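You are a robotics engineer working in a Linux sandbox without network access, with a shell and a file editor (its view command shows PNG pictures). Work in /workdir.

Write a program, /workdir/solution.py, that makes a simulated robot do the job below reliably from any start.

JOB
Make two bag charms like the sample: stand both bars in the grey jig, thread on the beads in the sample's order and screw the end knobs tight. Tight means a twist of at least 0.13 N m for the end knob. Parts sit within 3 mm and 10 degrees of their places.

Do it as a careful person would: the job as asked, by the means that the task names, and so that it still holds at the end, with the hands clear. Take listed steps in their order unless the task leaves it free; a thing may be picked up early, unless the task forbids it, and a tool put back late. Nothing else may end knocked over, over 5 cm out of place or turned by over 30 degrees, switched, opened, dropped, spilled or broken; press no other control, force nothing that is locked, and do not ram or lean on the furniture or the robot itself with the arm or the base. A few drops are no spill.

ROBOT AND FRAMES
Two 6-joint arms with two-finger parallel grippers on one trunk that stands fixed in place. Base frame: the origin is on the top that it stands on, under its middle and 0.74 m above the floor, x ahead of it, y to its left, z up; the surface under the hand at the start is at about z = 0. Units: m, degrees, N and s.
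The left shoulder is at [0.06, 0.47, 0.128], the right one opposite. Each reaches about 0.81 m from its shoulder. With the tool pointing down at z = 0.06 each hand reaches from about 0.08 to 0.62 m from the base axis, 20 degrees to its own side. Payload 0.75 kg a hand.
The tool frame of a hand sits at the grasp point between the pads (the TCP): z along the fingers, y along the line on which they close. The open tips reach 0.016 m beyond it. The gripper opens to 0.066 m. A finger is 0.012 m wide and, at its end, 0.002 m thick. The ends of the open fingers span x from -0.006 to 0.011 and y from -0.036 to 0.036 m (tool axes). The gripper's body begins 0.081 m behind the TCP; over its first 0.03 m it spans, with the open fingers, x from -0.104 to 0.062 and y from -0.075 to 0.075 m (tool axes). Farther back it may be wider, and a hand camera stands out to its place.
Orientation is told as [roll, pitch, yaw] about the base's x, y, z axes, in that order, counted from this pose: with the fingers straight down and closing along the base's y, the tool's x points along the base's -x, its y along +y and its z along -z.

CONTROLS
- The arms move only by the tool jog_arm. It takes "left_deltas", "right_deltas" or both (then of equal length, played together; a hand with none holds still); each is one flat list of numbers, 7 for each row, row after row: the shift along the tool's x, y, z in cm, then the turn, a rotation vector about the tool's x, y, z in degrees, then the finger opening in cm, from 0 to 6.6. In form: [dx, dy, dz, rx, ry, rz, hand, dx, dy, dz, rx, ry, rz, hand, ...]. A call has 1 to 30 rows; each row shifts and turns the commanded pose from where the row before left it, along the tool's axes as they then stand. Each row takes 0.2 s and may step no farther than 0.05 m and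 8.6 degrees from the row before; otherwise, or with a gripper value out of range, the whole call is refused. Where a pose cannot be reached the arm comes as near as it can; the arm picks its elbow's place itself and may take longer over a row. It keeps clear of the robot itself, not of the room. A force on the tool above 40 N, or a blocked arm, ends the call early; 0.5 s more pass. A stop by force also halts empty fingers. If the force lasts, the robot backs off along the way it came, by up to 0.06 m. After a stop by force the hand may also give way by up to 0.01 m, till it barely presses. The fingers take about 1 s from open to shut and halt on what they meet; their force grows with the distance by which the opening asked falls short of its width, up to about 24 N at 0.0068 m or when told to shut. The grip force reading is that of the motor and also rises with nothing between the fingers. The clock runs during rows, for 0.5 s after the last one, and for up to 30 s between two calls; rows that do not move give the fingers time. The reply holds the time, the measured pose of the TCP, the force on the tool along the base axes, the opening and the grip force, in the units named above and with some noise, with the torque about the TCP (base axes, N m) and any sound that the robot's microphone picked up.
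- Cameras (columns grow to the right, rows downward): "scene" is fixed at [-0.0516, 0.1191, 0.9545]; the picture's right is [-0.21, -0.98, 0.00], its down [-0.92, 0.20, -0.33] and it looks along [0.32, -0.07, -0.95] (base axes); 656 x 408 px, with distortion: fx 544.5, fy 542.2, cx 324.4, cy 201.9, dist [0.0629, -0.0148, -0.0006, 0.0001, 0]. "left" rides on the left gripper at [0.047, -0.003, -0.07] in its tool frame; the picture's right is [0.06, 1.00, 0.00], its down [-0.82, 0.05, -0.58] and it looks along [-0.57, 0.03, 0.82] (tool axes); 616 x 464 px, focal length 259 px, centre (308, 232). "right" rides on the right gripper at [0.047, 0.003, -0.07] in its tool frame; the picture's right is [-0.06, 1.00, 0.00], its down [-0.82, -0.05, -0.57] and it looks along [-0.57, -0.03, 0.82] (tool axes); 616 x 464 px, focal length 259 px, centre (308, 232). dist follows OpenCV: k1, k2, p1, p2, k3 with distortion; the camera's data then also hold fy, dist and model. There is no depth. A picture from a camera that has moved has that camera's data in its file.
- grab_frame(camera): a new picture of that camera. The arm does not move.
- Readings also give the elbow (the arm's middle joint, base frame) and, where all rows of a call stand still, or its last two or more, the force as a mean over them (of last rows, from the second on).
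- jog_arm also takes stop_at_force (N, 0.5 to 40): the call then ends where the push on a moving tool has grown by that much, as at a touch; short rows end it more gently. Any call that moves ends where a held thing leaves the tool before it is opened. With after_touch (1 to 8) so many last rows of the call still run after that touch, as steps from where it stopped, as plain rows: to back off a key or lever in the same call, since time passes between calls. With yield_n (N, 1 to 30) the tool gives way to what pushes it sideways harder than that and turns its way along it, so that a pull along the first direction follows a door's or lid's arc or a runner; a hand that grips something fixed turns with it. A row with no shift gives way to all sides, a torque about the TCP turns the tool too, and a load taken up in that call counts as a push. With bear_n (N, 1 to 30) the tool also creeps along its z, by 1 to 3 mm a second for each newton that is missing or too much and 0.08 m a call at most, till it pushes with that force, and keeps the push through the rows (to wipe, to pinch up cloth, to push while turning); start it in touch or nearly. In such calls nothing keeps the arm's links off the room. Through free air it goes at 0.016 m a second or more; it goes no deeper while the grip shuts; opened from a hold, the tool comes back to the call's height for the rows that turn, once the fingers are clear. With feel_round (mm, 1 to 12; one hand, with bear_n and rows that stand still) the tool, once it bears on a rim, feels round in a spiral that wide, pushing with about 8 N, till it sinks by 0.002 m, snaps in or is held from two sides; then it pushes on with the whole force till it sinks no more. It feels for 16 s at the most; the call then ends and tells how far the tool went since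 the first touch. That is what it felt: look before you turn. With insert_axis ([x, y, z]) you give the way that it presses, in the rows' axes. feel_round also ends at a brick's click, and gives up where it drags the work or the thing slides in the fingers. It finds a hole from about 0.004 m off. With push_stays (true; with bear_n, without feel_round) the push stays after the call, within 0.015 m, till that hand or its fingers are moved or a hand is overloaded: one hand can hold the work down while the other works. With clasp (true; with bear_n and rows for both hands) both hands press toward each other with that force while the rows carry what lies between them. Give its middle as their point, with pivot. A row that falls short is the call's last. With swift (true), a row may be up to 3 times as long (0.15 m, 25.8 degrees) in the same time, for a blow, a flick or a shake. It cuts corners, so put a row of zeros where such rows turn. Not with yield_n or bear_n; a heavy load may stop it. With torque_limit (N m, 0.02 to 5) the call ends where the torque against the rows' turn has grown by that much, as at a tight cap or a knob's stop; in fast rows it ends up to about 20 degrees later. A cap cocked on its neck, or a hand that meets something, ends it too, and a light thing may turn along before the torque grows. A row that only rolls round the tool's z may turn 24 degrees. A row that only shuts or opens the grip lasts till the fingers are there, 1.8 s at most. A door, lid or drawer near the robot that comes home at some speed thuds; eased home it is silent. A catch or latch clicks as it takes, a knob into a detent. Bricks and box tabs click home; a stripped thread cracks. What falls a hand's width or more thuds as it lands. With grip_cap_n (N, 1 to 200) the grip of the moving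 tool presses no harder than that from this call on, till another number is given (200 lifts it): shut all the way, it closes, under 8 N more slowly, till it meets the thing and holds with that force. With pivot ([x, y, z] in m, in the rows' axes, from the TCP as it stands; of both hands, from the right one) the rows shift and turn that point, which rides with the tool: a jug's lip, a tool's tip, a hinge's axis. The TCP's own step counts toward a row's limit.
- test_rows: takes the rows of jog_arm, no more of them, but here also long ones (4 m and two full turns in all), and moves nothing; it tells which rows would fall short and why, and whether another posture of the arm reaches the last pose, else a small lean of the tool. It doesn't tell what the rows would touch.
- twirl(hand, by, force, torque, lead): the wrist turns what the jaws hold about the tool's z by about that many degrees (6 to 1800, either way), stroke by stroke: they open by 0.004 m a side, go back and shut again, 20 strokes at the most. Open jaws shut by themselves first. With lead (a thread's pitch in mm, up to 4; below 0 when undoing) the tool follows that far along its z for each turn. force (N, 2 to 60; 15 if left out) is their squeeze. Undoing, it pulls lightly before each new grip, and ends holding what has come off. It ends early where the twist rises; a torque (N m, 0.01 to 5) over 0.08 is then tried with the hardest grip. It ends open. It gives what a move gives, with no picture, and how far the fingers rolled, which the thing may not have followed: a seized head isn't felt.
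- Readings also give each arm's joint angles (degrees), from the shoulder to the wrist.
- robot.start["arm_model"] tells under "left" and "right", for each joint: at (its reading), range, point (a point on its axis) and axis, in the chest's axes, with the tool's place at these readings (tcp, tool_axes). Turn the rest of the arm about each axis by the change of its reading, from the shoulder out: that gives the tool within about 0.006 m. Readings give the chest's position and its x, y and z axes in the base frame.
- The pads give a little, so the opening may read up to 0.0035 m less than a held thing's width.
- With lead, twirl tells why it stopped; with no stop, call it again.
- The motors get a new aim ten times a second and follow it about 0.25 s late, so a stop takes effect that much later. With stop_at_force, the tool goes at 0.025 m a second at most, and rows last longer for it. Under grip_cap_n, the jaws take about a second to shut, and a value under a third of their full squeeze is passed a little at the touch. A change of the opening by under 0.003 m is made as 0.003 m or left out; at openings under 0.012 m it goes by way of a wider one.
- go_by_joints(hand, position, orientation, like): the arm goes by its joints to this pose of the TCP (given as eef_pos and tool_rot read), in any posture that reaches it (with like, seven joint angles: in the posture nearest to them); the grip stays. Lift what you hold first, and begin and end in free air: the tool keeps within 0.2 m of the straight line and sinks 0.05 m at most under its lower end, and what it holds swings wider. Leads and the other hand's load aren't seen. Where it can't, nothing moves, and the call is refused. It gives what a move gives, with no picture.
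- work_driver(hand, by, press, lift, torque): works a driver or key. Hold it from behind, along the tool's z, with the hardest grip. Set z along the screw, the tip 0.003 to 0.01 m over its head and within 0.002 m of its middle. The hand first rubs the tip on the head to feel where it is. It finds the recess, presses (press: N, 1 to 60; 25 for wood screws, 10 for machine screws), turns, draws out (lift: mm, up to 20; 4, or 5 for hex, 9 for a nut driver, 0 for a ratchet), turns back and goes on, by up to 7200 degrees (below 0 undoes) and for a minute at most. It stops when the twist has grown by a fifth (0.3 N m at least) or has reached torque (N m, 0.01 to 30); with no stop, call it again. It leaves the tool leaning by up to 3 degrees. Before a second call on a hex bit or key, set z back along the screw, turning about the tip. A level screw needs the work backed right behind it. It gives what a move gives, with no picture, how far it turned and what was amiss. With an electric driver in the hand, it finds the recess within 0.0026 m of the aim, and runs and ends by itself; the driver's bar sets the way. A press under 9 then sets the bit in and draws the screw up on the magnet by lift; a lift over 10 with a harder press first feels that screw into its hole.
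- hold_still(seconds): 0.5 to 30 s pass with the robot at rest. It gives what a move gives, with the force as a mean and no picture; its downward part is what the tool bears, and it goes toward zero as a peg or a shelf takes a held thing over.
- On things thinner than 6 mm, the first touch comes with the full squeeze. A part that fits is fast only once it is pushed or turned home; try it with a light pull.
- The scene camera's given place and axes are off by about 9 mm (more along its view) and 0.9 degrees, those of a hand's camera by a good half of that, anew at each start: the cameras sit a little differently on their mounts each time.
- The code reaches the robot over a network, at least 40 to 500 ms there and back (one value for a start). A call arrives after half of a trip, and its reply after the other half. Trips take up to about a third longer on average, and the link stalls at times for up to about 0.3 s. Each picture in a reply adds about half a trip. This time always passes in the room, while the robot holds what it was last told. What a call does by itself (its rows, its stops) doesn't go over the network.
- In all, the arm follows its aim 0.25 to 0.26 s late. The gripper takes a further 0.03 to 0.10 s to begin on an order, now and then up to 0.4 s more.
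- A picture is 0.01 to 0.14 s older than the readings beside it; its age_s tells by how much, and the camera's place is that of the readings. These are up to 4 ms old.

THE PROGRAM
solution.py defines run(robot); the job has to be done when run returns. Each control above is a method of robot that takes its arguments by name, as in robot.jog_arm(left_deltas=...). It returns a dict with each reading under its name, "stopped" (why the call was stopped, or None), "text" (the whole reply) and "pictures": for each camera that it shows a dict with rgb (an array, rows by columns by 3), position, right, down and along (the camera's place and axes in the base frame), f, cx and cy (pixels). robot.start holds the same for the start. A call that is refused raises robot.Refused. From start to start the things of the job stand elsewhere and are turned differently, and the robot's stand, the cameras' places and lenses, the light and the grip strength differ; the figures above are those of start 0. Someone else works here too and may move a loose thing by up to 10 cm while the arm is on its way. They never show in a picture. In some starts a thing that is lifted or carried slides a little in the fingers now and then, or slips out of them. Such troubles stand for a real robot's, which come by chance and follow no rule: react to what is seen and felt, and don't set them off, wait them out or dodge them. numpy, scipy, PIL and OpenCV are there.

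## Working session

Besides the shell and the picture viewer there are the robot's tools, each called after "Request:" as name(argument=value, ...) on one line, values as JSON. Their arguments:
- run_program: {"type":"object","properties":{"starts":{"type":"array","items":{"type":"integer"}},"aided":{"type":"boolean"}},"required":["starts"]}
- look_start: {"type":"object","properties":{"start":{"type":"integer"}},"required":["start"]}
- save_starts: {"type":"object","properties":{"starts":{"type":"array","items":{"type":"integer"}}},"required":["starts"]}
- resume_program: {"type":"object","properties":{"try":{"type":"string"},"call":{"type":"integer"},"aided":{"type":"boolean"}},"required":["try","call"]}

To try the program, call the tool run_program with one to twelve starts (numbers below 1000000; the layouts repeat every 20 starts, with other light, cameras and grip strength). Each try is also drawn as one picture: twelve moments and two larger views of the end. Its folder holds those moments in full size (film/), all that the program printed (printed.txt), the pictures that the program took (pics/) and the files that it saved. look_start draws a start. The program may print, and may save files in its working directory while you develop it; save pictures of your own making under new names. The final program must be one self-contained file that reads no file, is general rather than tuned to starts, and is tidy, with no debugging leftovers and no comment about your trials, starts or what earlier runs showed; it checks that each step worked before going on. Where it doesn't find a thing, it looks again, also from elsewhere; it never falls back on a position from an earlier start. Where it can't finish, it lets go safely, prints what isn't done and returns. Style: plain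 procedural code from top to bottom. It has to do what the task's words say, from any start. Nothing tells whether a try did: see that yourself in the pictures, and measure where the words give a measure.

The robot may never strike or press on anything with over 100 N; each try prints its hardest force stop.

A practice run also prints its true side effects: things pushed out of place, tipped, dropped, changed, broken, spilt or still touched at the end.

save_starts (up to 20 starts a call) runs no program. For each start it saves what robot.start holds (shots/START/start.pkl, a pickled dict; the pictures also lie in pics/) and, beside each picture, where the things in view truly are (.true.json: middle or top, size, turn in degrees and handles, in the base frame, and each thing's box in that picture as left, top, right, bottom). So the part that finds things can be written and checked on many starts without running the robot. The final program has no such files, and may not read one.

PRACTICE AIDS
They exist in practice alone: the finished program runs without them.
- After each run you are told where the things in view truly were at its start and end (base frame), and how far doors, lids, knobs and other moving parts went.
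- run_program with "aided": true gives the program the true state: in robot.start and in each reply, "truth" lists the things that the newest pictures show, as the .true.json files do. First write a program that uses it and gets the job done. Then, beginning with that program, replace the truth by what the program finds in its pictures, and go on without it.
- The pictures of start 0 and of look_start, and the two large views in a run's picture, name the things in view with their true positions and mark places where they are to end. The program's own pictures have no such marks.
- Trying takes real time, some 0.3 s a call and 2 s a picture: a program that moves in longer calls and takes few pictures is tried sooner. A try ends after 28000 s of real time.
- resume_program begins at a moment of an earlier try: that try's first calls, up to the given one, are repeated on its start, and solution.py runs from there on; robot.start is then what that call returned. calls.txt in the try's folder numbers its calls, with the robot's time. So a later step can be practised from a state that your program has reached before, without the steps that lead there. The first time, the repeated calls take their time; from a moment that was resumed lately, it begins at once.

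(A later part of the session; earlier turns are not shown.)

```bash
cd /workdir; cat src/g_job.py
```

```text
# ---------------------------------------------------------------- what stands where

def update_room(job):
    """Put everything that the hands must keep clear of into the room."""
    room = job.room
    room.clear()
    room["fixed"] = job.fixed
    room["sample"] = np.vstack([block_points(job.sample, SAMPLE_SIZE),
                                block_points(job.sample, PLATE_SIZE, (PLATE_PLACE, 0)),
                                post_points(apply(job.sample, SAMPLE_STACK), 10 * MM, 0.13)])
    room["jig"] = block_points(job.jig, JIG_SIZE)
    room["holder"] = block_points(job.holder, HOLDER_SIZE)
    for k in range(2):
        if job.in_holder[k]:
            room["waiting", k] = post_points(holder_slot(job, k)[:3, 3], 2 * MM, HOLDER_SIZE[2] + BAR_HEIGHT)
        if job.charms[k].standing:
            room["charm", k] = post_points(jig_slot(job, k)[:3, 3], 9 * MM, JIG_SIZE[2] + BAR_HEIGHT + 7 * MM)
    for thing in job.loose:
        room[id(thing)] = post_points(thing.pose[:3, 3], 8 * MM, thing.pose[2, 3] + 7 * MM)


def holder_slot(job, k):
    return job.holder @ pose([HOLDER_PLACES[k], 0, 0])


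def jig_slot(job, k):
    return job.jig @ pose([SLOT_PLACES[k], 0, 0])


def open_slots(job):
    return [place for place, charm in zip(SLOT_PLACES, job.charms) if not charm.standing]


def other_woodwork(views, known):
    """Points in the air that lie on wood in every picture that shows them, apart from the known things."""
    spans = np.arange(-0.05, 0.62, 0.012), np.arange(-0.56, 0.1, 0.012), np.arange(0.03, 0.175, 0.02)
    points = np.stack(np.meshgrid(*spans), axis=-1).reshape(-1, 3)
    wooden, bare = np.zeros(len(points)), np.zeros(len(points))
    for view in views:
        pixels = project(view, points)
        sight = unit(points - view.camera[:3, 3])
        shown = in_picture(view, pixels) & (sight[:, 2] < -0.45) & (sight @ view.camera[:3, 2] > 0)
        columns, rows = np.round(pixels[shown]).astype(int).T
        wood = cv2.dilate(np.uint8(view.warmth > 0.12), np.ones((5, 5), np.uint8))[rows, columns]
        wooden[shown] += view.free[rows, columns] * wood
        bare[shown] += view.free[rows, columns] * (1 - wood)
    solid = ((wooden >= 2) & (bare <= 0.2 * wooden)).reshape(-1, len(spans[2]))
    points = points[np.logical_and.accumulate(solid, axis=1).ravel()]
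    return points[np.linalg.norm(points[:, None, :2] - np.array(known)[:, :2], axis=2).min(axis=1) > 0.085]


def note_things(job, view):
    """Replace what is known of the beads and knobs in this picture's field by what it shows."""
    eye = view.camera[:3, 3]
    taken = obstacles(job.room, "jig", *map(id, job.loose))

    def plainly_seen(thing):
        place = thing.pose[:3, 3]
        pixel = project(view, place)
        beside = np.linalg.norm(np.cross(taken - eye, unit(place - eye)), axis=1)
        return (in_picture(view, pixel, 15) and sample(view.free, pixel + circle(eye, 10.0, 0)[0][:, :2]).min() > 0
                and unit(place - eye)[2] < -0.7 and beside[taken[:, 2] > 0.015].min() > 9 * MM)

    seen = [thing for thing in things_in(view) if plainly_seen(thing)]
    job.loose = seen + [thing for thing in job.loose if not plainly_seen(thing)
                        and all(np.linalg.norm(thing.pose[:3, 3] - new.pose[:3, 3]) > 15 * MM for new in seen)]
    update_room(job)


def read_sample(job):
    """Look at the sample from the front and name its beads from the bottom up."""
    arm = job.right
    foot = apply(job.sample, SAMPLE_STACK)
    arm.grip = OPEN
    for side in (0, 25 * DEG, -25 * DEG, 45 * DEG, -45 * DEG):
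        options = []
        for lean in np.radians([0, 10, 20, 30]):
            for slant in np.radians([45, 52, 60]):
                for distance in (0.15, 0.18, 0.22):
                    axes = tool_axes(heading(job.sample[:3, 0]) + side, lean)
                    sight = [-np.sin(slant - lean), 0, np.cos(slant - lean)]
                    options.append(SimpleNamespace(poses=[camera_on(arm, foot + UP * 0.03, axes, distance, sight)],
                                                   cost=abs(slant - 55 * DEG) * 3 + distance * 10 - lean))
        option = choose(arm, options, OPEN + 0.02)
        if option is None:
            continue
        travel(arm, option.poses[0])
        view = look(arm)
        order, sure = max((read_stack(view, foot + UP * rise * MM, BEADS_ON_A_BAR) for rise in (0, -1.5, 1.5, -3, 3)),
                          key=lambda reading: reading[1])
        say('sample', order, sure)  # dev
        if sure > 0.7:
            return order
    raise Unfinished("the beads of the sample cannot be made out")


def survey(job):
    """Calibrate the right arm, and find the things that stand up from the table."""
    arm = job.right
    job.jig, views = calibrate(arm)
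    show_cal(arm)  # dev

    def remembering(finder):
        def find(view):
            views.append(view)
            return finder(view)
        return find

    def first_seen(finder, place):
        seen = [frame for frame in map(finder, views) if frame is not None]
        return seen[-1][:3, 3] if seen else np.array(place)

    job.holder = search(arm, remembering(find_holder), first_seen(find_holder, [0.25, -0.17, 0]), "the bar holder")
    job.sample = search(arm, remembering(find_sample), first_seen(find_sample, [0.42, -0.05, 0]), "the sample")
    views += [look_from_above(arm, np.array([x, -0.3])) for x in (0.36, 0.18)]
    wood = other_woodwork(views, [job.holder[:3, 3], job.sample[:3, 3]])
    job.fixed = np.vstack([wood, post_points(np.zeros(3), 0.03, 0.5), post_points(np.zeros(3), 0.055, 0.08)])
    update_room(job)
    for view in views:
        note_things(job, view)
    say('wood', len(wood), show_loose(job))  # dev
    arm.room_floor = 0.02


def jig_in_place(job, view):
    """Measure the jig from close by. Its height is known, so what the picture says of it corrects the arm."""
    spread = np.array([4 * MM, 4 * MM, 1.5 * MM, 0.25 * DEG, 0.25 * DEG, 2 * DEG])
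    fit = fit_jig(view, job.jig, spread, (8, 5, 3, 2, 2), open_slots(job))
    say('  jig %.2f n%d' % (fit.score, fit.good.sum()), difference(job.jig, fit.pose) * ([1000] * 3 + [57.3] * 3))  # dev
    if fit.score < 0.6 or fit.good.sum() < 30:
        return False
    view.arm.base = shifted(view.arm.base, UP * (JIG_SIZE[2] - fit.pose[2, 3]))
    place_view(view)
    job.jig = level(fit.pose, JIG_SIZE[2])
    update_room(job)
    return True


def facing_like(frame, earlier):
    """A block's frame, turned by half a turn if that is nearer to how it stood."""
    return frame if frame[:3, 0] @ earlier[:3, 0] > 0 else frame @ flat_pose(0, 0, np.pi)


def find_jig_again(job, arm):
    spread = np.array([10 * MM, 10 * MM, 2 * MM, 0.5 * DEG, 0.5 * DEG, 10 * DEG])
    fit = search(arm, lambda view: find_jig(view, spread, open_slots(job)), job.jig[:3, 3], "the jig")
    job.jig = facing_like(level(fit.pose, JIG_SIZE[2]), job.jig)
    update_room(job)


# ---------------------------------------------------------------- standing the bars

def lower(arm, goal_at, heights):
    for height in heights:
        move(arm, goal_at(height))


def turn_from_outward(arm, frame):
    return abs(wrap(heading(frame[:3, 1]) - np.pi / 2 - heading(frame[:3, 3] - arm.points[1])))


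def take_bar(job, arm):
    """Draw a bar out of the holder. Gives its pose in the tool's frame, or None."""
    picks = []
    for k in np.flatnonzero(job.in_holder):
        options = []
        for turn in (0, np.pi):
            for cost, height in ((0, BAR_GRIP), (2, BAR_GRIP + 14 * MM)):
                grasp = holder_slot(job, k) @ pose([0, 0, height], tool_axes(turn))
                options.append(SimpleNamespace(cost=cost + 0.2 * turn_from_outward(arm, grasp), poses=[grasp],
                                               k=k, turn=turn, height=height))
        picks.append(choose(arm, options, 24 * MM, ("waiting", k), "holder"))
    pick = min((pick for pick in picks if pick is not None), key=lambda pick: pick.cost, default=None)
    if pick is None:
        raise Unfinished("no bar in the holder is within reach")

    def over_bar(rise):
        return holder_slot(job, pick.k) @ pose([0, 0, pick.height + rise], tool_axes(pick.turn))

    arm.grip = 24 * MM
    travel(arm, over_bar(120 * MM - pick.height))
    spread = np.array([4 * MM, 4 * MM, 1.5 * MM, 0.25 * DEG, 0.25 * DEG, 5 * DEG])
    for rise in (22 * MM, 5 * MM):
        view = look(arm)
        fit = fit_block(view, HOLDER_SIZE, job.holder, spread, (8, 5, 3, 2))
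        say('holder %.2f' % fit.score, difference(job.holder, fit.pose) * ([1000] * 3 + [57.3] * 3), bar_shows(view, holder_slot(job, pick.k), 15 * MM))  # dev
        if fit.score < 0.7:
            job.holder = facing_like(search(arm, find_holder, job.holder[:3, 3], "the bar holder"), job.holder)
            update_room(job)
            return None
        job.holder = level(fit.pose, fit.pose[2, 3])
        move(arm, over_bar(rise))
    move(arm, over_bar(0))
    settle(arm, over_bar(0), 1 * MM)
    rep(arm, over_bar(0), 'bar grasp')  # dev
    set_grip(arm, 0)
    if not 1.2 * MM < arm.width < 6 * MM:
        set_grip(arm, 24 * MM)
        return None
    held = inverse(tool_pose(arm)) @ holder_slot(job, pick.k)
    held[1, 3] = 0
    job.in_holder[pick.k] = False
    update_room(job)
    lower(arm, over_bar, (8 * MM, 20 * MM, 50 * MM))
    return measure_held_bar(look(arm), held)


def measure_held_bar(view, held):
    """The pose of the bar in the tool's frame, as the picture shows it, or None if the fingers are empty."""
    if view.grip < 1.2 * MM:
        return None
    guess = view.tool @ held
    guess, strength = best_shift(view, held_bar_outline, guess, grid(guess[:3, 2], 10 * MM, guess[:3, 0], 3 * MM))
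    spread = np.array([1.5 * MM, 1 * MM, 2 * MM, 0.5 * DEG, 2 * DEG, 0.3 * DEG])
    fit = fit_outline(view, view.rgb, held_bar_outline, guess, spread, (3, 2, 1.5), 0.015, 0.6, in_hand=True)
    say('  held bar %.2f %.2f w %.1f' % (fit.score, strength, view.grip / MM), difference(view.tool @ held, fit.pose) * ([1000] * 3 + [57.3] * 3), truth_in_hand(view, 'bar'))  # dev
    return held


def stand_bar(job, arm, held):
    """Put the held bar into a free slot of the jig. Tells whether it stands there."""
    for _ in range(6):
        options = []
        for k in range(2):
            for turn in (0, np.pi):
                goal = jig_slot(job, k) @ flat_pose(0, 0, turn) @ inverse(held)
                cost = 0.2 * turn_from_outward(arm, goal) + 3 * (1 - np.linalg.norm(goal[:3, 3] - arm.points[1]))
                if not job.charms[k].standing:
                    options.append(SimpleNamespace(cost=cost, poses=[goal, shifted(goal, UP * 0.06)], k=k, turn=turn))
        put = choose(arm, options, 24 * MM, "jig")
        if put is None:
            raise Unfinished("the jig's slot is out of reach")

        def over_slot(rise):
            return jig_slot(job, put.k) @ flat_pose(0, 0, put.turn, rise) @ inverse(held)

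        travel(arm, over_slot(60 * MM), 45 * MM)
        if not jig_in_place(job, look(arm)):
            find_jig_again(job, arm)
            continue
        lower(arm, over_slot, (35 * MM, 26 * MM))
        view = look(arm)
        held = measure_held_bar(view, held)
        if held is None:
            return False
        if not jig_in_place(job, view):
            continue
        lower(arm, over_slot, np.array([22, 19, 17, 14, 11]) * MM)
        rep(arm, over_slot(11 * MM), ' in')  # dev
        if miss_of(arm, over_slot(0))[2] > 13.5 * MM:
            send_rows(arm, [np.zeros(6)] * 3, bear_n=4, feel_round=3)
            arm.lead = np.zeros(6)
        else:
            lower(arm, over_slot, (5 * MM, -1 * MM))
        rep(arm, over_slot(0), 'bar in')  # dev
        if miss_of(arm, over_slot(0))[2] > 4 * MM:
            move(arm, shifted(tool_pose(arm), UP * 25 * MM))
            continue
        relax(arm)
        set_grip(arm, 24 * MM)
        move(arm, over_slot(10 * MM), raised(arm, over_slot(0), 0.14))
        job.charms[put.k].standing = True
        view = look(arm)
        jig_in_place(job, view)
        job.charms[put.k].standing = bar_shows(view, jig_slot(job, put.k), 15 * MM)
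        say('STANDING', job.charms[put.k].standing)  # dev
        update_room(job)
        return job.charms[put.k].standing
    raise Unfinished("a bar does not go into its slot")


# ---------------------------------------------------------------- taking a bead or a knob

def grasp_of(thing, axes):
    """The tool's pose at which the fingertips end a little above what the thing lies on."""
    lowest_corner = max(-11 * MM * axes[2, 0], 6 * MM * axes[2, 0])
    below_middle = KINDS[thing.kind][1] / 2 - 2.8 * MM - lowest_corner
    depth = FINGERTIP - min(below_middle, 5 * MM) / -axes[2, 2]
    return pose(thing.pose[:3, 3] - axes[:, 2] * depth, axes)


def opening_for(kind):
    return 2 * KINDS[kind][0] + 12 * MM


def still_there(view, thing, reach):
    """Measure a thing that lies within this reach of where it was seen."""
    spread = np.r_[3 * MM, 3 * MM, 1.2 * MM if thing.kind == "knob" else 0.3 * MM, [0.01 * DEG] * 3]
    fit = fit_round(view, thing.kind, thing.pose, grid(np.eye(3)[0], reach, np.eye(3)[1], reach), spread)
    say('  ', thing.kind, 'fit %.2f c%.2f s%.2f' % (fit.score, fit.colour, fit.strength), (fit.pose[:3, 3] - thing.pose[:3, 3]) / MM, truth_of(view, thing))  # dev
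    if fit.score < 0.5 or fit.colour < 0.5:
        return False
    thing.pose = fit.pose
    return True


def pick_up(job, arm, thing, lean):
    """Take a bead or a knob. Gives its pose in the tool's frame, or None."""
    options = []
    for yaw, off in yaws_from(arm, thing.pose[:3, 3]):
        grasp = grasp_of(thing, tool_axes(yaw, lean))
        options.append(SimpleNamespace(cost=0.3 * off, yaw=yaw, poses=[grasp, shifted(grasp, UP * 0.04)]))
    plan = choose(arm, options, opening_for(thing.kind), id(thing))
    if plan is None:
        return None

    def over_thing(rise):
        return shifted(grasp_of(thing, tool_axes(plan.yaw, lean)), UP * rise)

    arm.grip = opening_for(thing.kind)
    travel(arm, over_thing(45 * MM))
    for reach, rises in ((12 * MM, [14 * MM]), (4 * MM, [5 * MM, 0])):
        if not still_there(look(arm), thing, reach):
            move(arm, over_thing(45 * MM))
            return None
        lower(arm, over_thing, rises)
    settle(arm, over_thing(0), 1.2 * MM, 2)
    rep(arm, over_thing(0), ' grasp')  # dev
    view = look(arm)
    if not still_there(view, thing, 4 * MM) or np.abs(miss_of(arm, over_thing(0))).max() > 3 * MM:
        move(arm, over_thing(45 * MM))
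        return None
    held = inverse(view.tool) @ pose(thing.pose[:3, 3], rotation(UP * plan.yaw))
    held[1, 3] = 0
    set_grip(arm, 0)
    job.loose = [other for other in job.loose if other is not thing]
    update_room(job)
    move(arm, over_thing(35 * MM))
    return measure_held(look(arm), thing.kind, held)


def measure_held(view, kind, held):
    """The pose of a bead or a knob in the tool's frame, as the picture shows it, or None if it is gone."""
    if view.grip < 9 * MM:
        return None
    spread = np.array([0.4 * MM, 0.3 * MM, 1 * MM, 0.01 * DEG, 3 * DEG, 0.01 * DEG])
    fit = fit_round(view, kind, view.tool @ held, grid(UP, 9 * MM, view.tool[:3, 1], 0.6 * MM, 0.3 * MM), spread)
    say('  held %.2f c%.2f s%.2f w %.1f' % (fit.score, fit.colour, fit.strength, view.grip / MM), held[:3, 3] / MM, difference(view.tool @ held, fit.pose)[[0, 1, 2, 4]] * [1000, 1000, 1000, 57.3], truth_in_hand(view, kind))  # dev
    return held


def fetch(job, arm, kind, lean):
    """Find a thing of this kind and take it. Gives its pose in the tool's frame."""
    near = np.array([0.28, arm.side * 0.2, 0])

    def found(view):
        note_things(job, view)
        return next((thing for thing in job.loose if thing.kind == kind), None)

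    thing = next((thing for thing in job.loose if thing.kind == kind), None)
    for _ in range(6):
        if thing is None:
            arm.grip = OPEN
            thing = search(arm, found, near, f"a {kind} part")
        held = pick_up(job, arm, thing, lean)
        if held is not None:
            return held
        near = thing.pose[:3, 3]
        job.loose = [other for other in job.loose if other is not thing]
        thing = None
    raise Unfinished(f"a {kind} part cannot be picked up")


# ---------------------------------------------------------------- threading and screwing

def tip_of(job, k):
    return apply(jig_slot(job, k), [0, 0, BAR_HEIGHT])


def over_tip(job, k, kind, held, yaw, rise):
    """The tool's pose at which the held thing is upright, with its underside so far above the bar's tip."""
    return pose(tip_of(job, k) + UP * (KINDS[kind][1] / 2 + rise), rotation(UP * yaw)) @ inverse(held)


def threading_plan(job, arm, k, kind, grips):
    """The best heading for the hand at the bar, with the best of these ways to hold the thing."""
    options = [SimpleNamespace(cost=cost + 0.3 * off, yaw=yaw, lean=np.arcsin(-held[0, 2]),
                               poses=[over_tip(job, k, kind, held, yaw, rise) for rise in (28 * MM, -24 * MM)])
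               for cost, held in grips for yaw, off in yaws_from(arm, tip_of(job, k))]
    plan = choose(arm, options, 30 * MM, ("charm", k), "jig")
    if plan is None:
        raise Unfinished("a bar is out of reach")
    return plan


def plain_grip(lean=0.0):
    return pose([0, 0, 11 * MM], tool_axes(0, lean).T)


def set_on_bar(job, arm, k, kind, held, depths):
    """Lower the held thing over the bar's tip through these depths. Tells whether it is on the bar."""
    for attempt in range(6):
        yaw = threading_plan(job, arm, k, kind, [(0, held)]).yaw
        travel(arm, over_tip(job, k, kind, held, yaw, 26 * MM), 5 * MM)
        view = look(arm)
        in_place = jig_in_place(job, view)
        held = measure_held(view, kind, held)
        if held is None:
            return False
        if not in_place:
            find_jig_again(job, arm)
            continue
        say('  bar shows', bar_shows(view, jig_slot(job, k), 70 * MM))  # dev

        def goal(rise):
            return over_tip(job, k, kind, held, yaw, rise)

        lower(arm, goal, (12 * MM, 6 * MM))
        settle(arm, goal(5 * MM), 1 * MM, 3)
        rep(arm, goal(5 * MM), ' over')  # dev
        for depth in depths:
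            move(arm, goal(-depth))
            rep(arm, goal(-depth), ' on %.0f' % (depth / MM))  # dev
            if miss_of(arm, goal(-depth))[2] > 4.5 * MM:
                break
        view = look(arm)
        measure_held(view, kind, held)  # dev
        if miss_of(arm, goal(0))[2] < -0.6 * min(depths[-1], 6 * MM if kind == "knob" else 1):
            return True
        move(arm, shifted(tool_pose(arm), UP * 15 * MM))
    raise Unfinished(f"a {kind} part does not go onto its bar")


def thread_bead(job, k, kind):
    arm = job.left
    grips = [(2 * lean, plain_grip(lean)) for lean in np.radians([0, 10, 20, 30, 38])]
    held = fetch(job, arm, kind, threading_plan(job, arm, k, kind, grips).lean)
    if not set_on_bar(job, arm, k, kind, held, np.array([-1, 3, 7, 12, 20]) * MM):
        return
    set_grip(arm, opening_for(kind))
    move(arm, shifted(tool_pose(arm), UP * 40 * MM))
    view = look(arm)
    jig_in_place(job, view)
    height = COLLAR_HEIGHT + sum(KINDS[below][1] for below in job.charms[k].beads) + KINDS[kind][1] / 2
    fit = fit_round(view, kind, jig_slot(job, k) @ pose(UP * height), grid(UP, 3 * MM, view.tool[:3, 1], 1 * MM),
                    np.r_[[0.5 * MM] * 3, [0.01 * DEG] * 3], bore=False)
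    say('THREADED', kind, 'fit %.2f c%.2f s%.2f' % (fit.score, fit.colour, fit.strength), difference(jig_slot(job, k) @ pose(UP * height), fit.pose)[:3] / MM)  # dev
    job.charms[k].beads.append(kind)


def roll(arm, angle, **options):
    count = int(abs(angle) / (20 * DEG)) + 1
    return send_rows(arm, [np.r_[np.zeros(5), angle / count]] * count, **options)


def screw_knob(job, k):
    arm = job.right
    held = fetch(job, arm, "knob", 0.0)
    if not set_on_bar(job, arm, k, "knob", held, np.array([-1, 2, 5, 8.5]) * MM):
        return
    roll(arm, 100 * DEG - arm.joints[5])
    for stroke in range(14):
        relax(arm)
        set_grip(arm, 26 * MM)
        roll(arm, -100 * DEG - arm.joints[5])
        depth = THREAD_START + min(stroke * 0.4, 3) * MM

        def goal():
            return over_tip(job, k, "knob", plain_grip(), heading(tool_pose(arm)[:3, 1]) - np.pi / 2, -depth)

        if stroke == 0:
            jig_in_place(job, look(arm))
        settle(arm, goal(), 0.8 * MM)
        rep(arm, goal(), ' regrip')  # dev
        set_grip(arm, 0)
        for part in range(5):
            before = arm.joints[5]
            reply = roll(arm, 40 * DEG, torque_limit=0.2)
            m = miss_of(arm, goal()) / MM  # dev
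            say('   stroke', stroke, 'roll %.1f' % (arm.joints[5] / DEG), 'Tz', reply[arm.name + '_torque'][2], m, 'w %.1f' % (arm.width / MM))  # dev
            if reply["stopped"] or reply[arm.name + '_torque'][2] > 0.22:
                break
        else:
            continue
        break
    relax(arm)
    set_grip(arm, 30 * MM)
    move(arm, shifted(tool_pose(arm), UP * 0.035))
    look(arm)  # dev


# ---------------------------------------------------------------- the job

def make_charms(job):
    park(job.left)
    survey(job)
    order = read_sample(job)
    park(job.right)
    job.jig, views = calibrate(job.left, job.jig)
    show_cal(job.left)  # dev
    job.left.room_floor = 0.02
    park(job.left)
    for _ in range(8):
        if open_slots(job):
            held = take_bar(job, job.right)
            if held is not None:
                stand_bar(job, job.right, held)
    park(job.right)
    for view in views:
        note_things(job, view)
    beads = [thing.pose[:3, 3] for thing in job.loose if thing.kind != "knob"]
    job.left.grip = OPEN
    note_things(job, look_from_above(job.left, np.median(beads, axis=0) if beads else np.array([0.28, 0.2])))
    say(show_loose(job))  # dev
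    for k in range(2):
        for kind in order:
            thread_bead(job, k, kind)
    park(job.left)
    for k in range(2):
        screw_knob(job, k)
    park(job.right)


def run(robot):
    robot = Proxy(robot)  # dev
    job = SimpleNamespace(room={}, loose=[], in_holder=[True, True])
    job.left, job.right = make_arm(robot, "left", job.room), make_arm(robot, "right", job.room)
    job.charms = [SimpleNamespace(standing=False, beads=[], closed=False) for _ in range(2)]
    DEV.job = job  # dev
    try:
        make_charms(job)
    except Unfinished as trouble:
        print("Not finished:", trouble)
    say('end')  # dev
```

```bash
cd /workdir; cat src/b_motion2.py src/c_vision.py
```

```text
# ---------------------------------------------------------------- keeping clear

def hand_boxes(opening, overhang=0.0):
    """Boxes in the tool's frame that hold the fingers, a thing that juts out of them, the body and the camera."""
    depths = np.array([0, 10, 22, 36, 52, 72, 97]) * MM
    boxes = []
    for near, far in zip(depths, depths[1:]):
        side = min(opening / 2 + 2 * MM + 0.48 * far, 75 * MM)
        boxes.append([[-6 * MM - 0.38 * far, -side, FINGERTIP - far], [9 * MM + 0.15 * far, side, FINGERTIP - near]])
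    boxes.append([[-8 * MM, -8 * MM, 0], [8 * MM, 8 * MM, FINGERTIP + overhang]])
    boxes.append([[-0.104, -0.075, -0.2], [0.062, 0.075, -0.081]])
    boxes.append([[0.045, -0.023, -0.09], [0.066, 0.023, -0.058]])
    boxes.append([[0.03, -0.023, -0.102], [0.078, 0.023, -0.07]])
    return np.array(boxes)


def lowest_point(frame, boxes):
    return frame[2, 3] + np.minimum(boxes[:, 0] * frame[2, :3], boxes[:, 1] * frame[2, :3]).sum(axis=1).min()


def clearance(frame, boxes, points):
    """How far the hand is from the nearest of these points; below zero, how deep it is in them."""
    near = points[np.linalg.norm(points - frame[:3, 3], axis=1) < 0.22]
    local = apply(inverse(frame), near)[:, None]
    outside = np.maximum(boxes[:, 0] - local, local - boxes[:, 1])
    gaps = np.linalg.norm(np.maximum(outside, 0), axis=2) + np.minimum(outside.max(axis=2), 0)
    return gaps.min(initial=0.1)


def obstacles(room, *left_out):
    return np.vstack([np.zeros((0, 3))] + [points for name, points in room.items() if name not in left_out])


def block_points(frame, size, middle=(0, 0)):
    """Points all over a block that stands on the table."""
    spans = [np.linspace(-side / 2, side / 2, int(side / 0.012) + 2) for side in size]
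    points = np.stack(np.meshgrid(*spans), axis=-1).reshape(-1, 3) + [*middle, size[2] / 2 - frame[2, 3]]
    return apply(frame, points)


def post_points(place, radius, top):
    heights = np.arange(top, 0, -0.01)
    ring = radius * np.array([[np.cos(angle), np.sin(angle)] for angle in np.arange(6) * np.pi / 3])
    return np.array([[*(place[:2] + offset), height] for offset in ring for height in heights])


def raised(arm, frame, height):
    """The pose at this height over the given one, or nearer to the shoulder where that is out of reach."""
    inward = unit((arm.points[1] - frame[:3, 3]) * [1, 1, 0])
    for pull in np.arange(0, 0.2, 0.015):
        higher = shifted(frame, UP * max(height - frame[2, 3], 0) + inward * pull)
        if joints_for(arm, higher) is not None:
            return higher
    return None


def travel(arm, goal, overhang=0.0):
    """Go up, across and down to the goal, as low as the things on the way allow."""
    boxes = hand_boxes(max(arm.grip, arm.width), overhang)
    points = obstacles(arm.room)
    start = tool_pose(arm)
    best = None
    for height in [max(start[2, 3], goal[2, 3]), 0.1, 0.135, 0.17, 0.205, 0.24, 0.28]:
        if height < max(start[2, 3], goal[2, 3]):
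            continue
        stops = [raised(arm, start, height), raised(arm, goal, height)]
        if any(stop is None for stop in stops):
            continue
        way = [tool_pose(arm, joints) for joints in line_path(arm, *(joints_for(arm, stop) for stop in stops), 0.02)]
        room = min(min(clearance(frame, boxes, points), lowest_point(frame, boxes) - arm.room_floor) for frame in way)
        if best is None or room > best[0]:
            best = room, stops
        if room > 15 * MM:
            break
    stops = [] if best is None else [stop for stop, end in zip(best[1], (start, goal))
                                     if np.linalg.norm(stop[:3, 3] - end[:3, 3]) > 5 * MM]
    if not move(arm, *stops, goal):
        raise Unfinished(f"the {arm.name} hand was stopped on its way")


def park(arm):
    travel(arm, pose([0.32, arm.side * 0.4, 0.29], tool_axes(0)))


def choose(arm, options, opening, *left_out):
    """The option whose poses are all in reach and that costs least, counting tight places and a stretched arm."""
    boxes, points = hand_boxes(opening), obstacles(arm.room, *left_out)
    best, least = None, np.inf
    for option in sorted(options, key=lambda option: option.cost):
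        if option.cost > least:
            break
        room = min(min(clearance(frame, boxes, points), lowest_point(frame, boxes[-3:]) - 8 * MM)
                   for frame in option.poses)
        cost = option.cost + (max(0.0, 14 * MM - room) / (6 * MM)) ** 2
        if room > 0 and cost < least:
            joints = [joints_for(arm, frame) for frame in option.poses]
            if all(angles is not None for angles in joints):
                cost += max(0.0, 32 * DEG - min(angles[2] for angles in joints)) / (15 * DEG)
                if cost < least:
                    best, least = option, cost
                    best.room = room  # dev
    if best is not None: say('  chose cost %.2f room %.0f' % (least, best.room / MM), {k: round(v / DEG) for k, v in vars(best).items() if k in ('yaw', 'lean')})  # dev
    return best


def yaws_from(arm, place, step=15 * DEG):
    """All headings for the hand over this place, each with its turn away from straight outward."""
    outward = heading(place - arm.points[1])
    return [(outward + turn, abs(turn)) for turn in np.arange(-165 * DEG, 166 * DEG, step)]


# ---------------------------------------------------------------- measuring in pictures

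def look(arm):
    return make_view(arm, arm.robot.grab_frame(camera=arm.name)["pictures"][arm.name])


def table_colour(rgb):
    colours = rgb[::4, ::4].reshape(-1, 3)
    grey = colours.mean(axis=1)
    bright = (grey > np.percentile(grey, 60)) & (colours.max(axis=1) <= max(250, np.percentile(colours, 70)))
    return np.median(colours[bright] / grey[bright, None], axis=0) * np.median(grey[bright])


def make_view(arm, picture):
    """A picture with its camera. Colours are scaled so that the table is white, with the value 1."""
    view = SimpleNamespace(arm=arm, focal=picture["f"], grip=arm.width)
    view.centre = np.array([picture["cx"], picture["cy"]]) - 0.5
    rgb = np.asarray(picture["rgb"], np.float32)
    if len(arm.whites) < 12:
        arm.whites.append(table_colour(rgb))
    view.rgb = cv2.GaussianBlur(rgb / np.median(arm.whites, axis=0), (0, 0), 0.7)
    view.grey = view.rgb.mean(axis=2)
    view.warmth = view.rgb[..., 0] - view.rgb[..., 2]
    joints = solve_joints(arm, told_camera(picture) @ inverse(arm.told_mount), arm.joints)
    view.joints = arm.joints if joints is None else joints
    place_view(view)
    view.free = beside_fingers(view)
    return view


def beside_fingers(view):
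    """A mask of the pixels that the fingers do not hide."""
    corners = np.array([[7.5, 0, 16], [7.5, 3, 16], [-6, 0, 16], [-6, 3, 16], [13, 3, -34], [15, 50, -34],
                        [-30, 5, -52], [0, 8, -75], [20, 60, -70]]) * MM + [0, view.grip / 2, 0]
    mask = np.ones(view.grey.shape, np.float32)
    for side in (-1, 1):
        pixels = project(view, apply(view.tool, corners * [1, side, 1]))
        cv2.fillConvexPoly(mask, cv2.convexHull(np.round(pixels).astype(np.int32)), 0)
    return cv2.erode(mask, np.ones((7, 7), np.uint8))


def place_view(view):
    view.tool = tool_pose(view.arm, view.joints)
    view.camera = view.tool @ view.arm.mount


def project(view, points):
    seen = apply(inverse(view.camera), points)
    return seen[..., :2] / np.maximum(seen[..., 2:], 1e-3) * view.focal + view.centre


def sight_lines(view, pixels):
    flat = (np.asarray(pixels, float) - view.centre) / view.focal
    return unit(np.concatenate([flat, np.ones(flat.shape[:-1] + (1,))], -1)) @ view.camera[:3, :3].T


def on_level(view, pixels, height):
    """The points at this height that the pixels show."""
    lines = sight_lines(view, pixels)
    return view.camera[:3, 3] + lines * (height - view.camera[2, 3]) / np.minimum(lines[..., 2:], -1e-3)


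def sample(image, pixels):
    pixels = np.asarray(pixels, np.float32)
    rows = pixels.reshape(-1, pixels.shape[-2], 2)
    values = cv2.remap(image, rows, None, cv2.INTER_LINEAR, borderMode=cv2.BORDER_REPLICATE)
    return values.reshape(pixels.shape[:-1] + image.shape[2:])


def in_picture(view, pixels, margin=0):
    size = np.array(view.rgb.shape[1::-1]) - 1
    return np.all((pixels >= margin) & (pixels <= size - margin), axis=-1)


def find_edges(image, pixels, normals, reach, least, share):
    """Going along each normal, the offset of the first edge with at least this share of the strongest."""
    steps = np.arange(-reach - 1, reach + 1.1, 0.5)
    lines = pixels[:, None] + normals[:, None] * steps[:, None]
    along = normals[:, None, ::-1] * [-1, 1]
    profile = np.mean([sample(image, lines + along * k) for k in (-1, 0, 1)], axis=0)
    change = profile[:, 2:] - profile[:, :-2]
    slope = np.linalg.norm(change, axis=2) if image.ndim == 3 else -change
    inner = slope[:, 1:-1]
    peak = (inner >= slope[:, :-2]) & (inner > slope[:, 2:])
    peak &= inner > np.maximum(share * inner.max(axis=1, keepdims=True), least)
    rows, at = np.arange(len(pixels)), peak.argmax(axis=1) + 1
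    before, top, after = slope[rows, at - 1], slope[rows, at], slope[rows, at + 1]
    fraction = (before - after) / np.minimum(before - 2 * top + after, -1e-6)
    return steps[at + 1] + 0.25 * np.clip(fraction, -1, 1), peak.any(axis=1)


def fit_outline(view, image, outline, guess, spread, reaches, least, share, in_hand=False):
    """Move a thing from its guessed pose until its outline lies on the edges in the image.

    outline(eye) gives points of the outline and directions that lead out of it, both in the thing's
    own frame, for an eye at that place. spread tells how far the guess may be off, along and about
    the thing's own axes.
    """
    frame = guess
    prior = np.diag(1 / np.square(spread))
    for reach in reaches:
        points, outward = outline(apply(inverse(frame), view.camera[:3, 3]))
        pixels = project(view, apply(frame, points))
        normals = edge_normals(view, frame, points, outward)
        shown = in_picture(view, pixels, reach + 2)
        if not in_hand:
            shown &= sample(view.free, pixels) > 0.99
        offsets, found = find_edges(image, pixels, normals, reach, least, share)
        found &= shown
        edges = pixels + normals * offsets[:, None]
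        for _ in range(4):
            misses = np.sum((edges - project(view, apply(frame, points))) * normals, axis=1)
            weights = found / (1 + np.square(misses / max(0.4, reach / 5))) ** 2 / max(0.5, reach / 3) ** 2
            slopes = outline_slopes(view, frame, points, normals)
            knowledge = slopes.T @ (slopes * weights[:, None])
            pull = slopes.T @ (weights * misses) + prior @ difference(frame, guess)
            frame = frame @ nudge(np.linalg.solve(knowledge + prior, pull))
    good = found & (np.abs(misses) < 0.7)
    return SimpleNamespace(pose=frame, knowledge=knowledge, good=good, shown=shown,
                           score=good.sum() / max(shown.sum(), 1), pixels=pixels, edges=edges)


def best_shift(view, outline, frame, shifts):
    """The frame moved by the shift that lays most of the outline on edges, and how well it does so."""
    points, outward = outline(apply(inverse(frame), view.camera[:3, 3]))
    normals = 1.2 * edge_normals(view, frame, points, outward)
    pixels = project(view, apply(frame, points) + shifts[:, None])
    change = np.linalg.norm(sample(view.rgb, pixels + normals) - sample(view.rgb, pixels - normals), axis=2)
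    scores = np.mean(change / (change + 0.06), axis=1)
    return shifted(frame, shifts[scores.argmax()]), scores.max()


def edge_normals(view, frame, points, outward):
    """The picture's normals to an outline whose outward directions stand square to the sight lines."""
    seen = inverse(view.camera) @ frame
    return unit((outward @ seen[:3, :3].T)[:, :2])


def outline_slopes(view, frame, points, normals):
    """How far each point moves along its normal in the picture when the thing is nudged."""
    seen = inverse(view.camera) @ frame
    at = apply(seen, points)
    gradient = np.c_[normals, -np.sum(normals * at[:, :2], axis=1) / at[:, 2]] * view.focal / at[:, 2:]
    gradient = gradient @ seen[:3, :3]
    return np.c_[gradient, np.cross(points, gradient)]


def straight_edge(eye, start, end, inside, step):
    """Outline points along a straight edge of a face; inside is any point of that face."""
    start, end = np.asarray(start, float), np.asarray(end, float)
    count = max(2, int(np.linalg.norm(end - start) / step))
    points = start + np.outer((np.arange(count) + 1) / (count + 1), end - start)
    outward = unit(np.cross(end - start, start - eye))
    outward *= np.sign(outward @ (start - inside))
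    return points, np.tile(outward, (count, 1))


def rectangle(eye, middle, size, step, hole=False):
    corners = [middle + np.array([x * size[0], y * size[1], 0]) / 2
               for x, y in ((1, 1), (-1, 1), (-1, -1), (1, -1))]
    points, outward = joined(straight_edge(eye, corners[k - 1], corners[k], middle, step) for k in range(4))
    return points, -outward if hole else outward


def round_outline(eye, profile, count=40):
    """The outline of a turned body about the z axis; its profile lists radii and heights."""
    across = unit(np.cross(eye, [0, 1e-3, 1]))
    angles = (np.arange(count) + 0.5) * 2 * np.pi / count
    outward = np.outer(np.cos(angles), across) + np.outer(np.sin(angles), unit(np.cross(eye, across)))
    for _ in range(3):
        sideways = np.linalg.norm(outward[:, :2], axis=1, keepdims=True)
        radius, height = profile[np.argmax(np.c_[sideways, outward[:, 2]] @ profile.T, axis=1)].T
        points = np.c_[unit(outward[:, :2]) * radius[:, None], height]
        lines = unit(points - eye)
        outward = unit(outward - lines * np.sum(outward * lines, axis=1, keepdims=True))
    return points, outward


def circle(eye, radius, height, count=16):
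    angles = np.arange(count) * 2 * np.pi / count
    spokes = np.c_[np.cos(angles), np.sin(angles), np.zeros(count)]
    points = spokes * radius + UP * height
    outward = unit(np.cross(np.cross(UP, spokes), points - eye))
    return points, outward * np.sign(np.sum(outward * spokes, axis=1, keepdims=True))


def joined(outlines):
    return tuple(np.vstack(part) for part in zip(*outlines))
```

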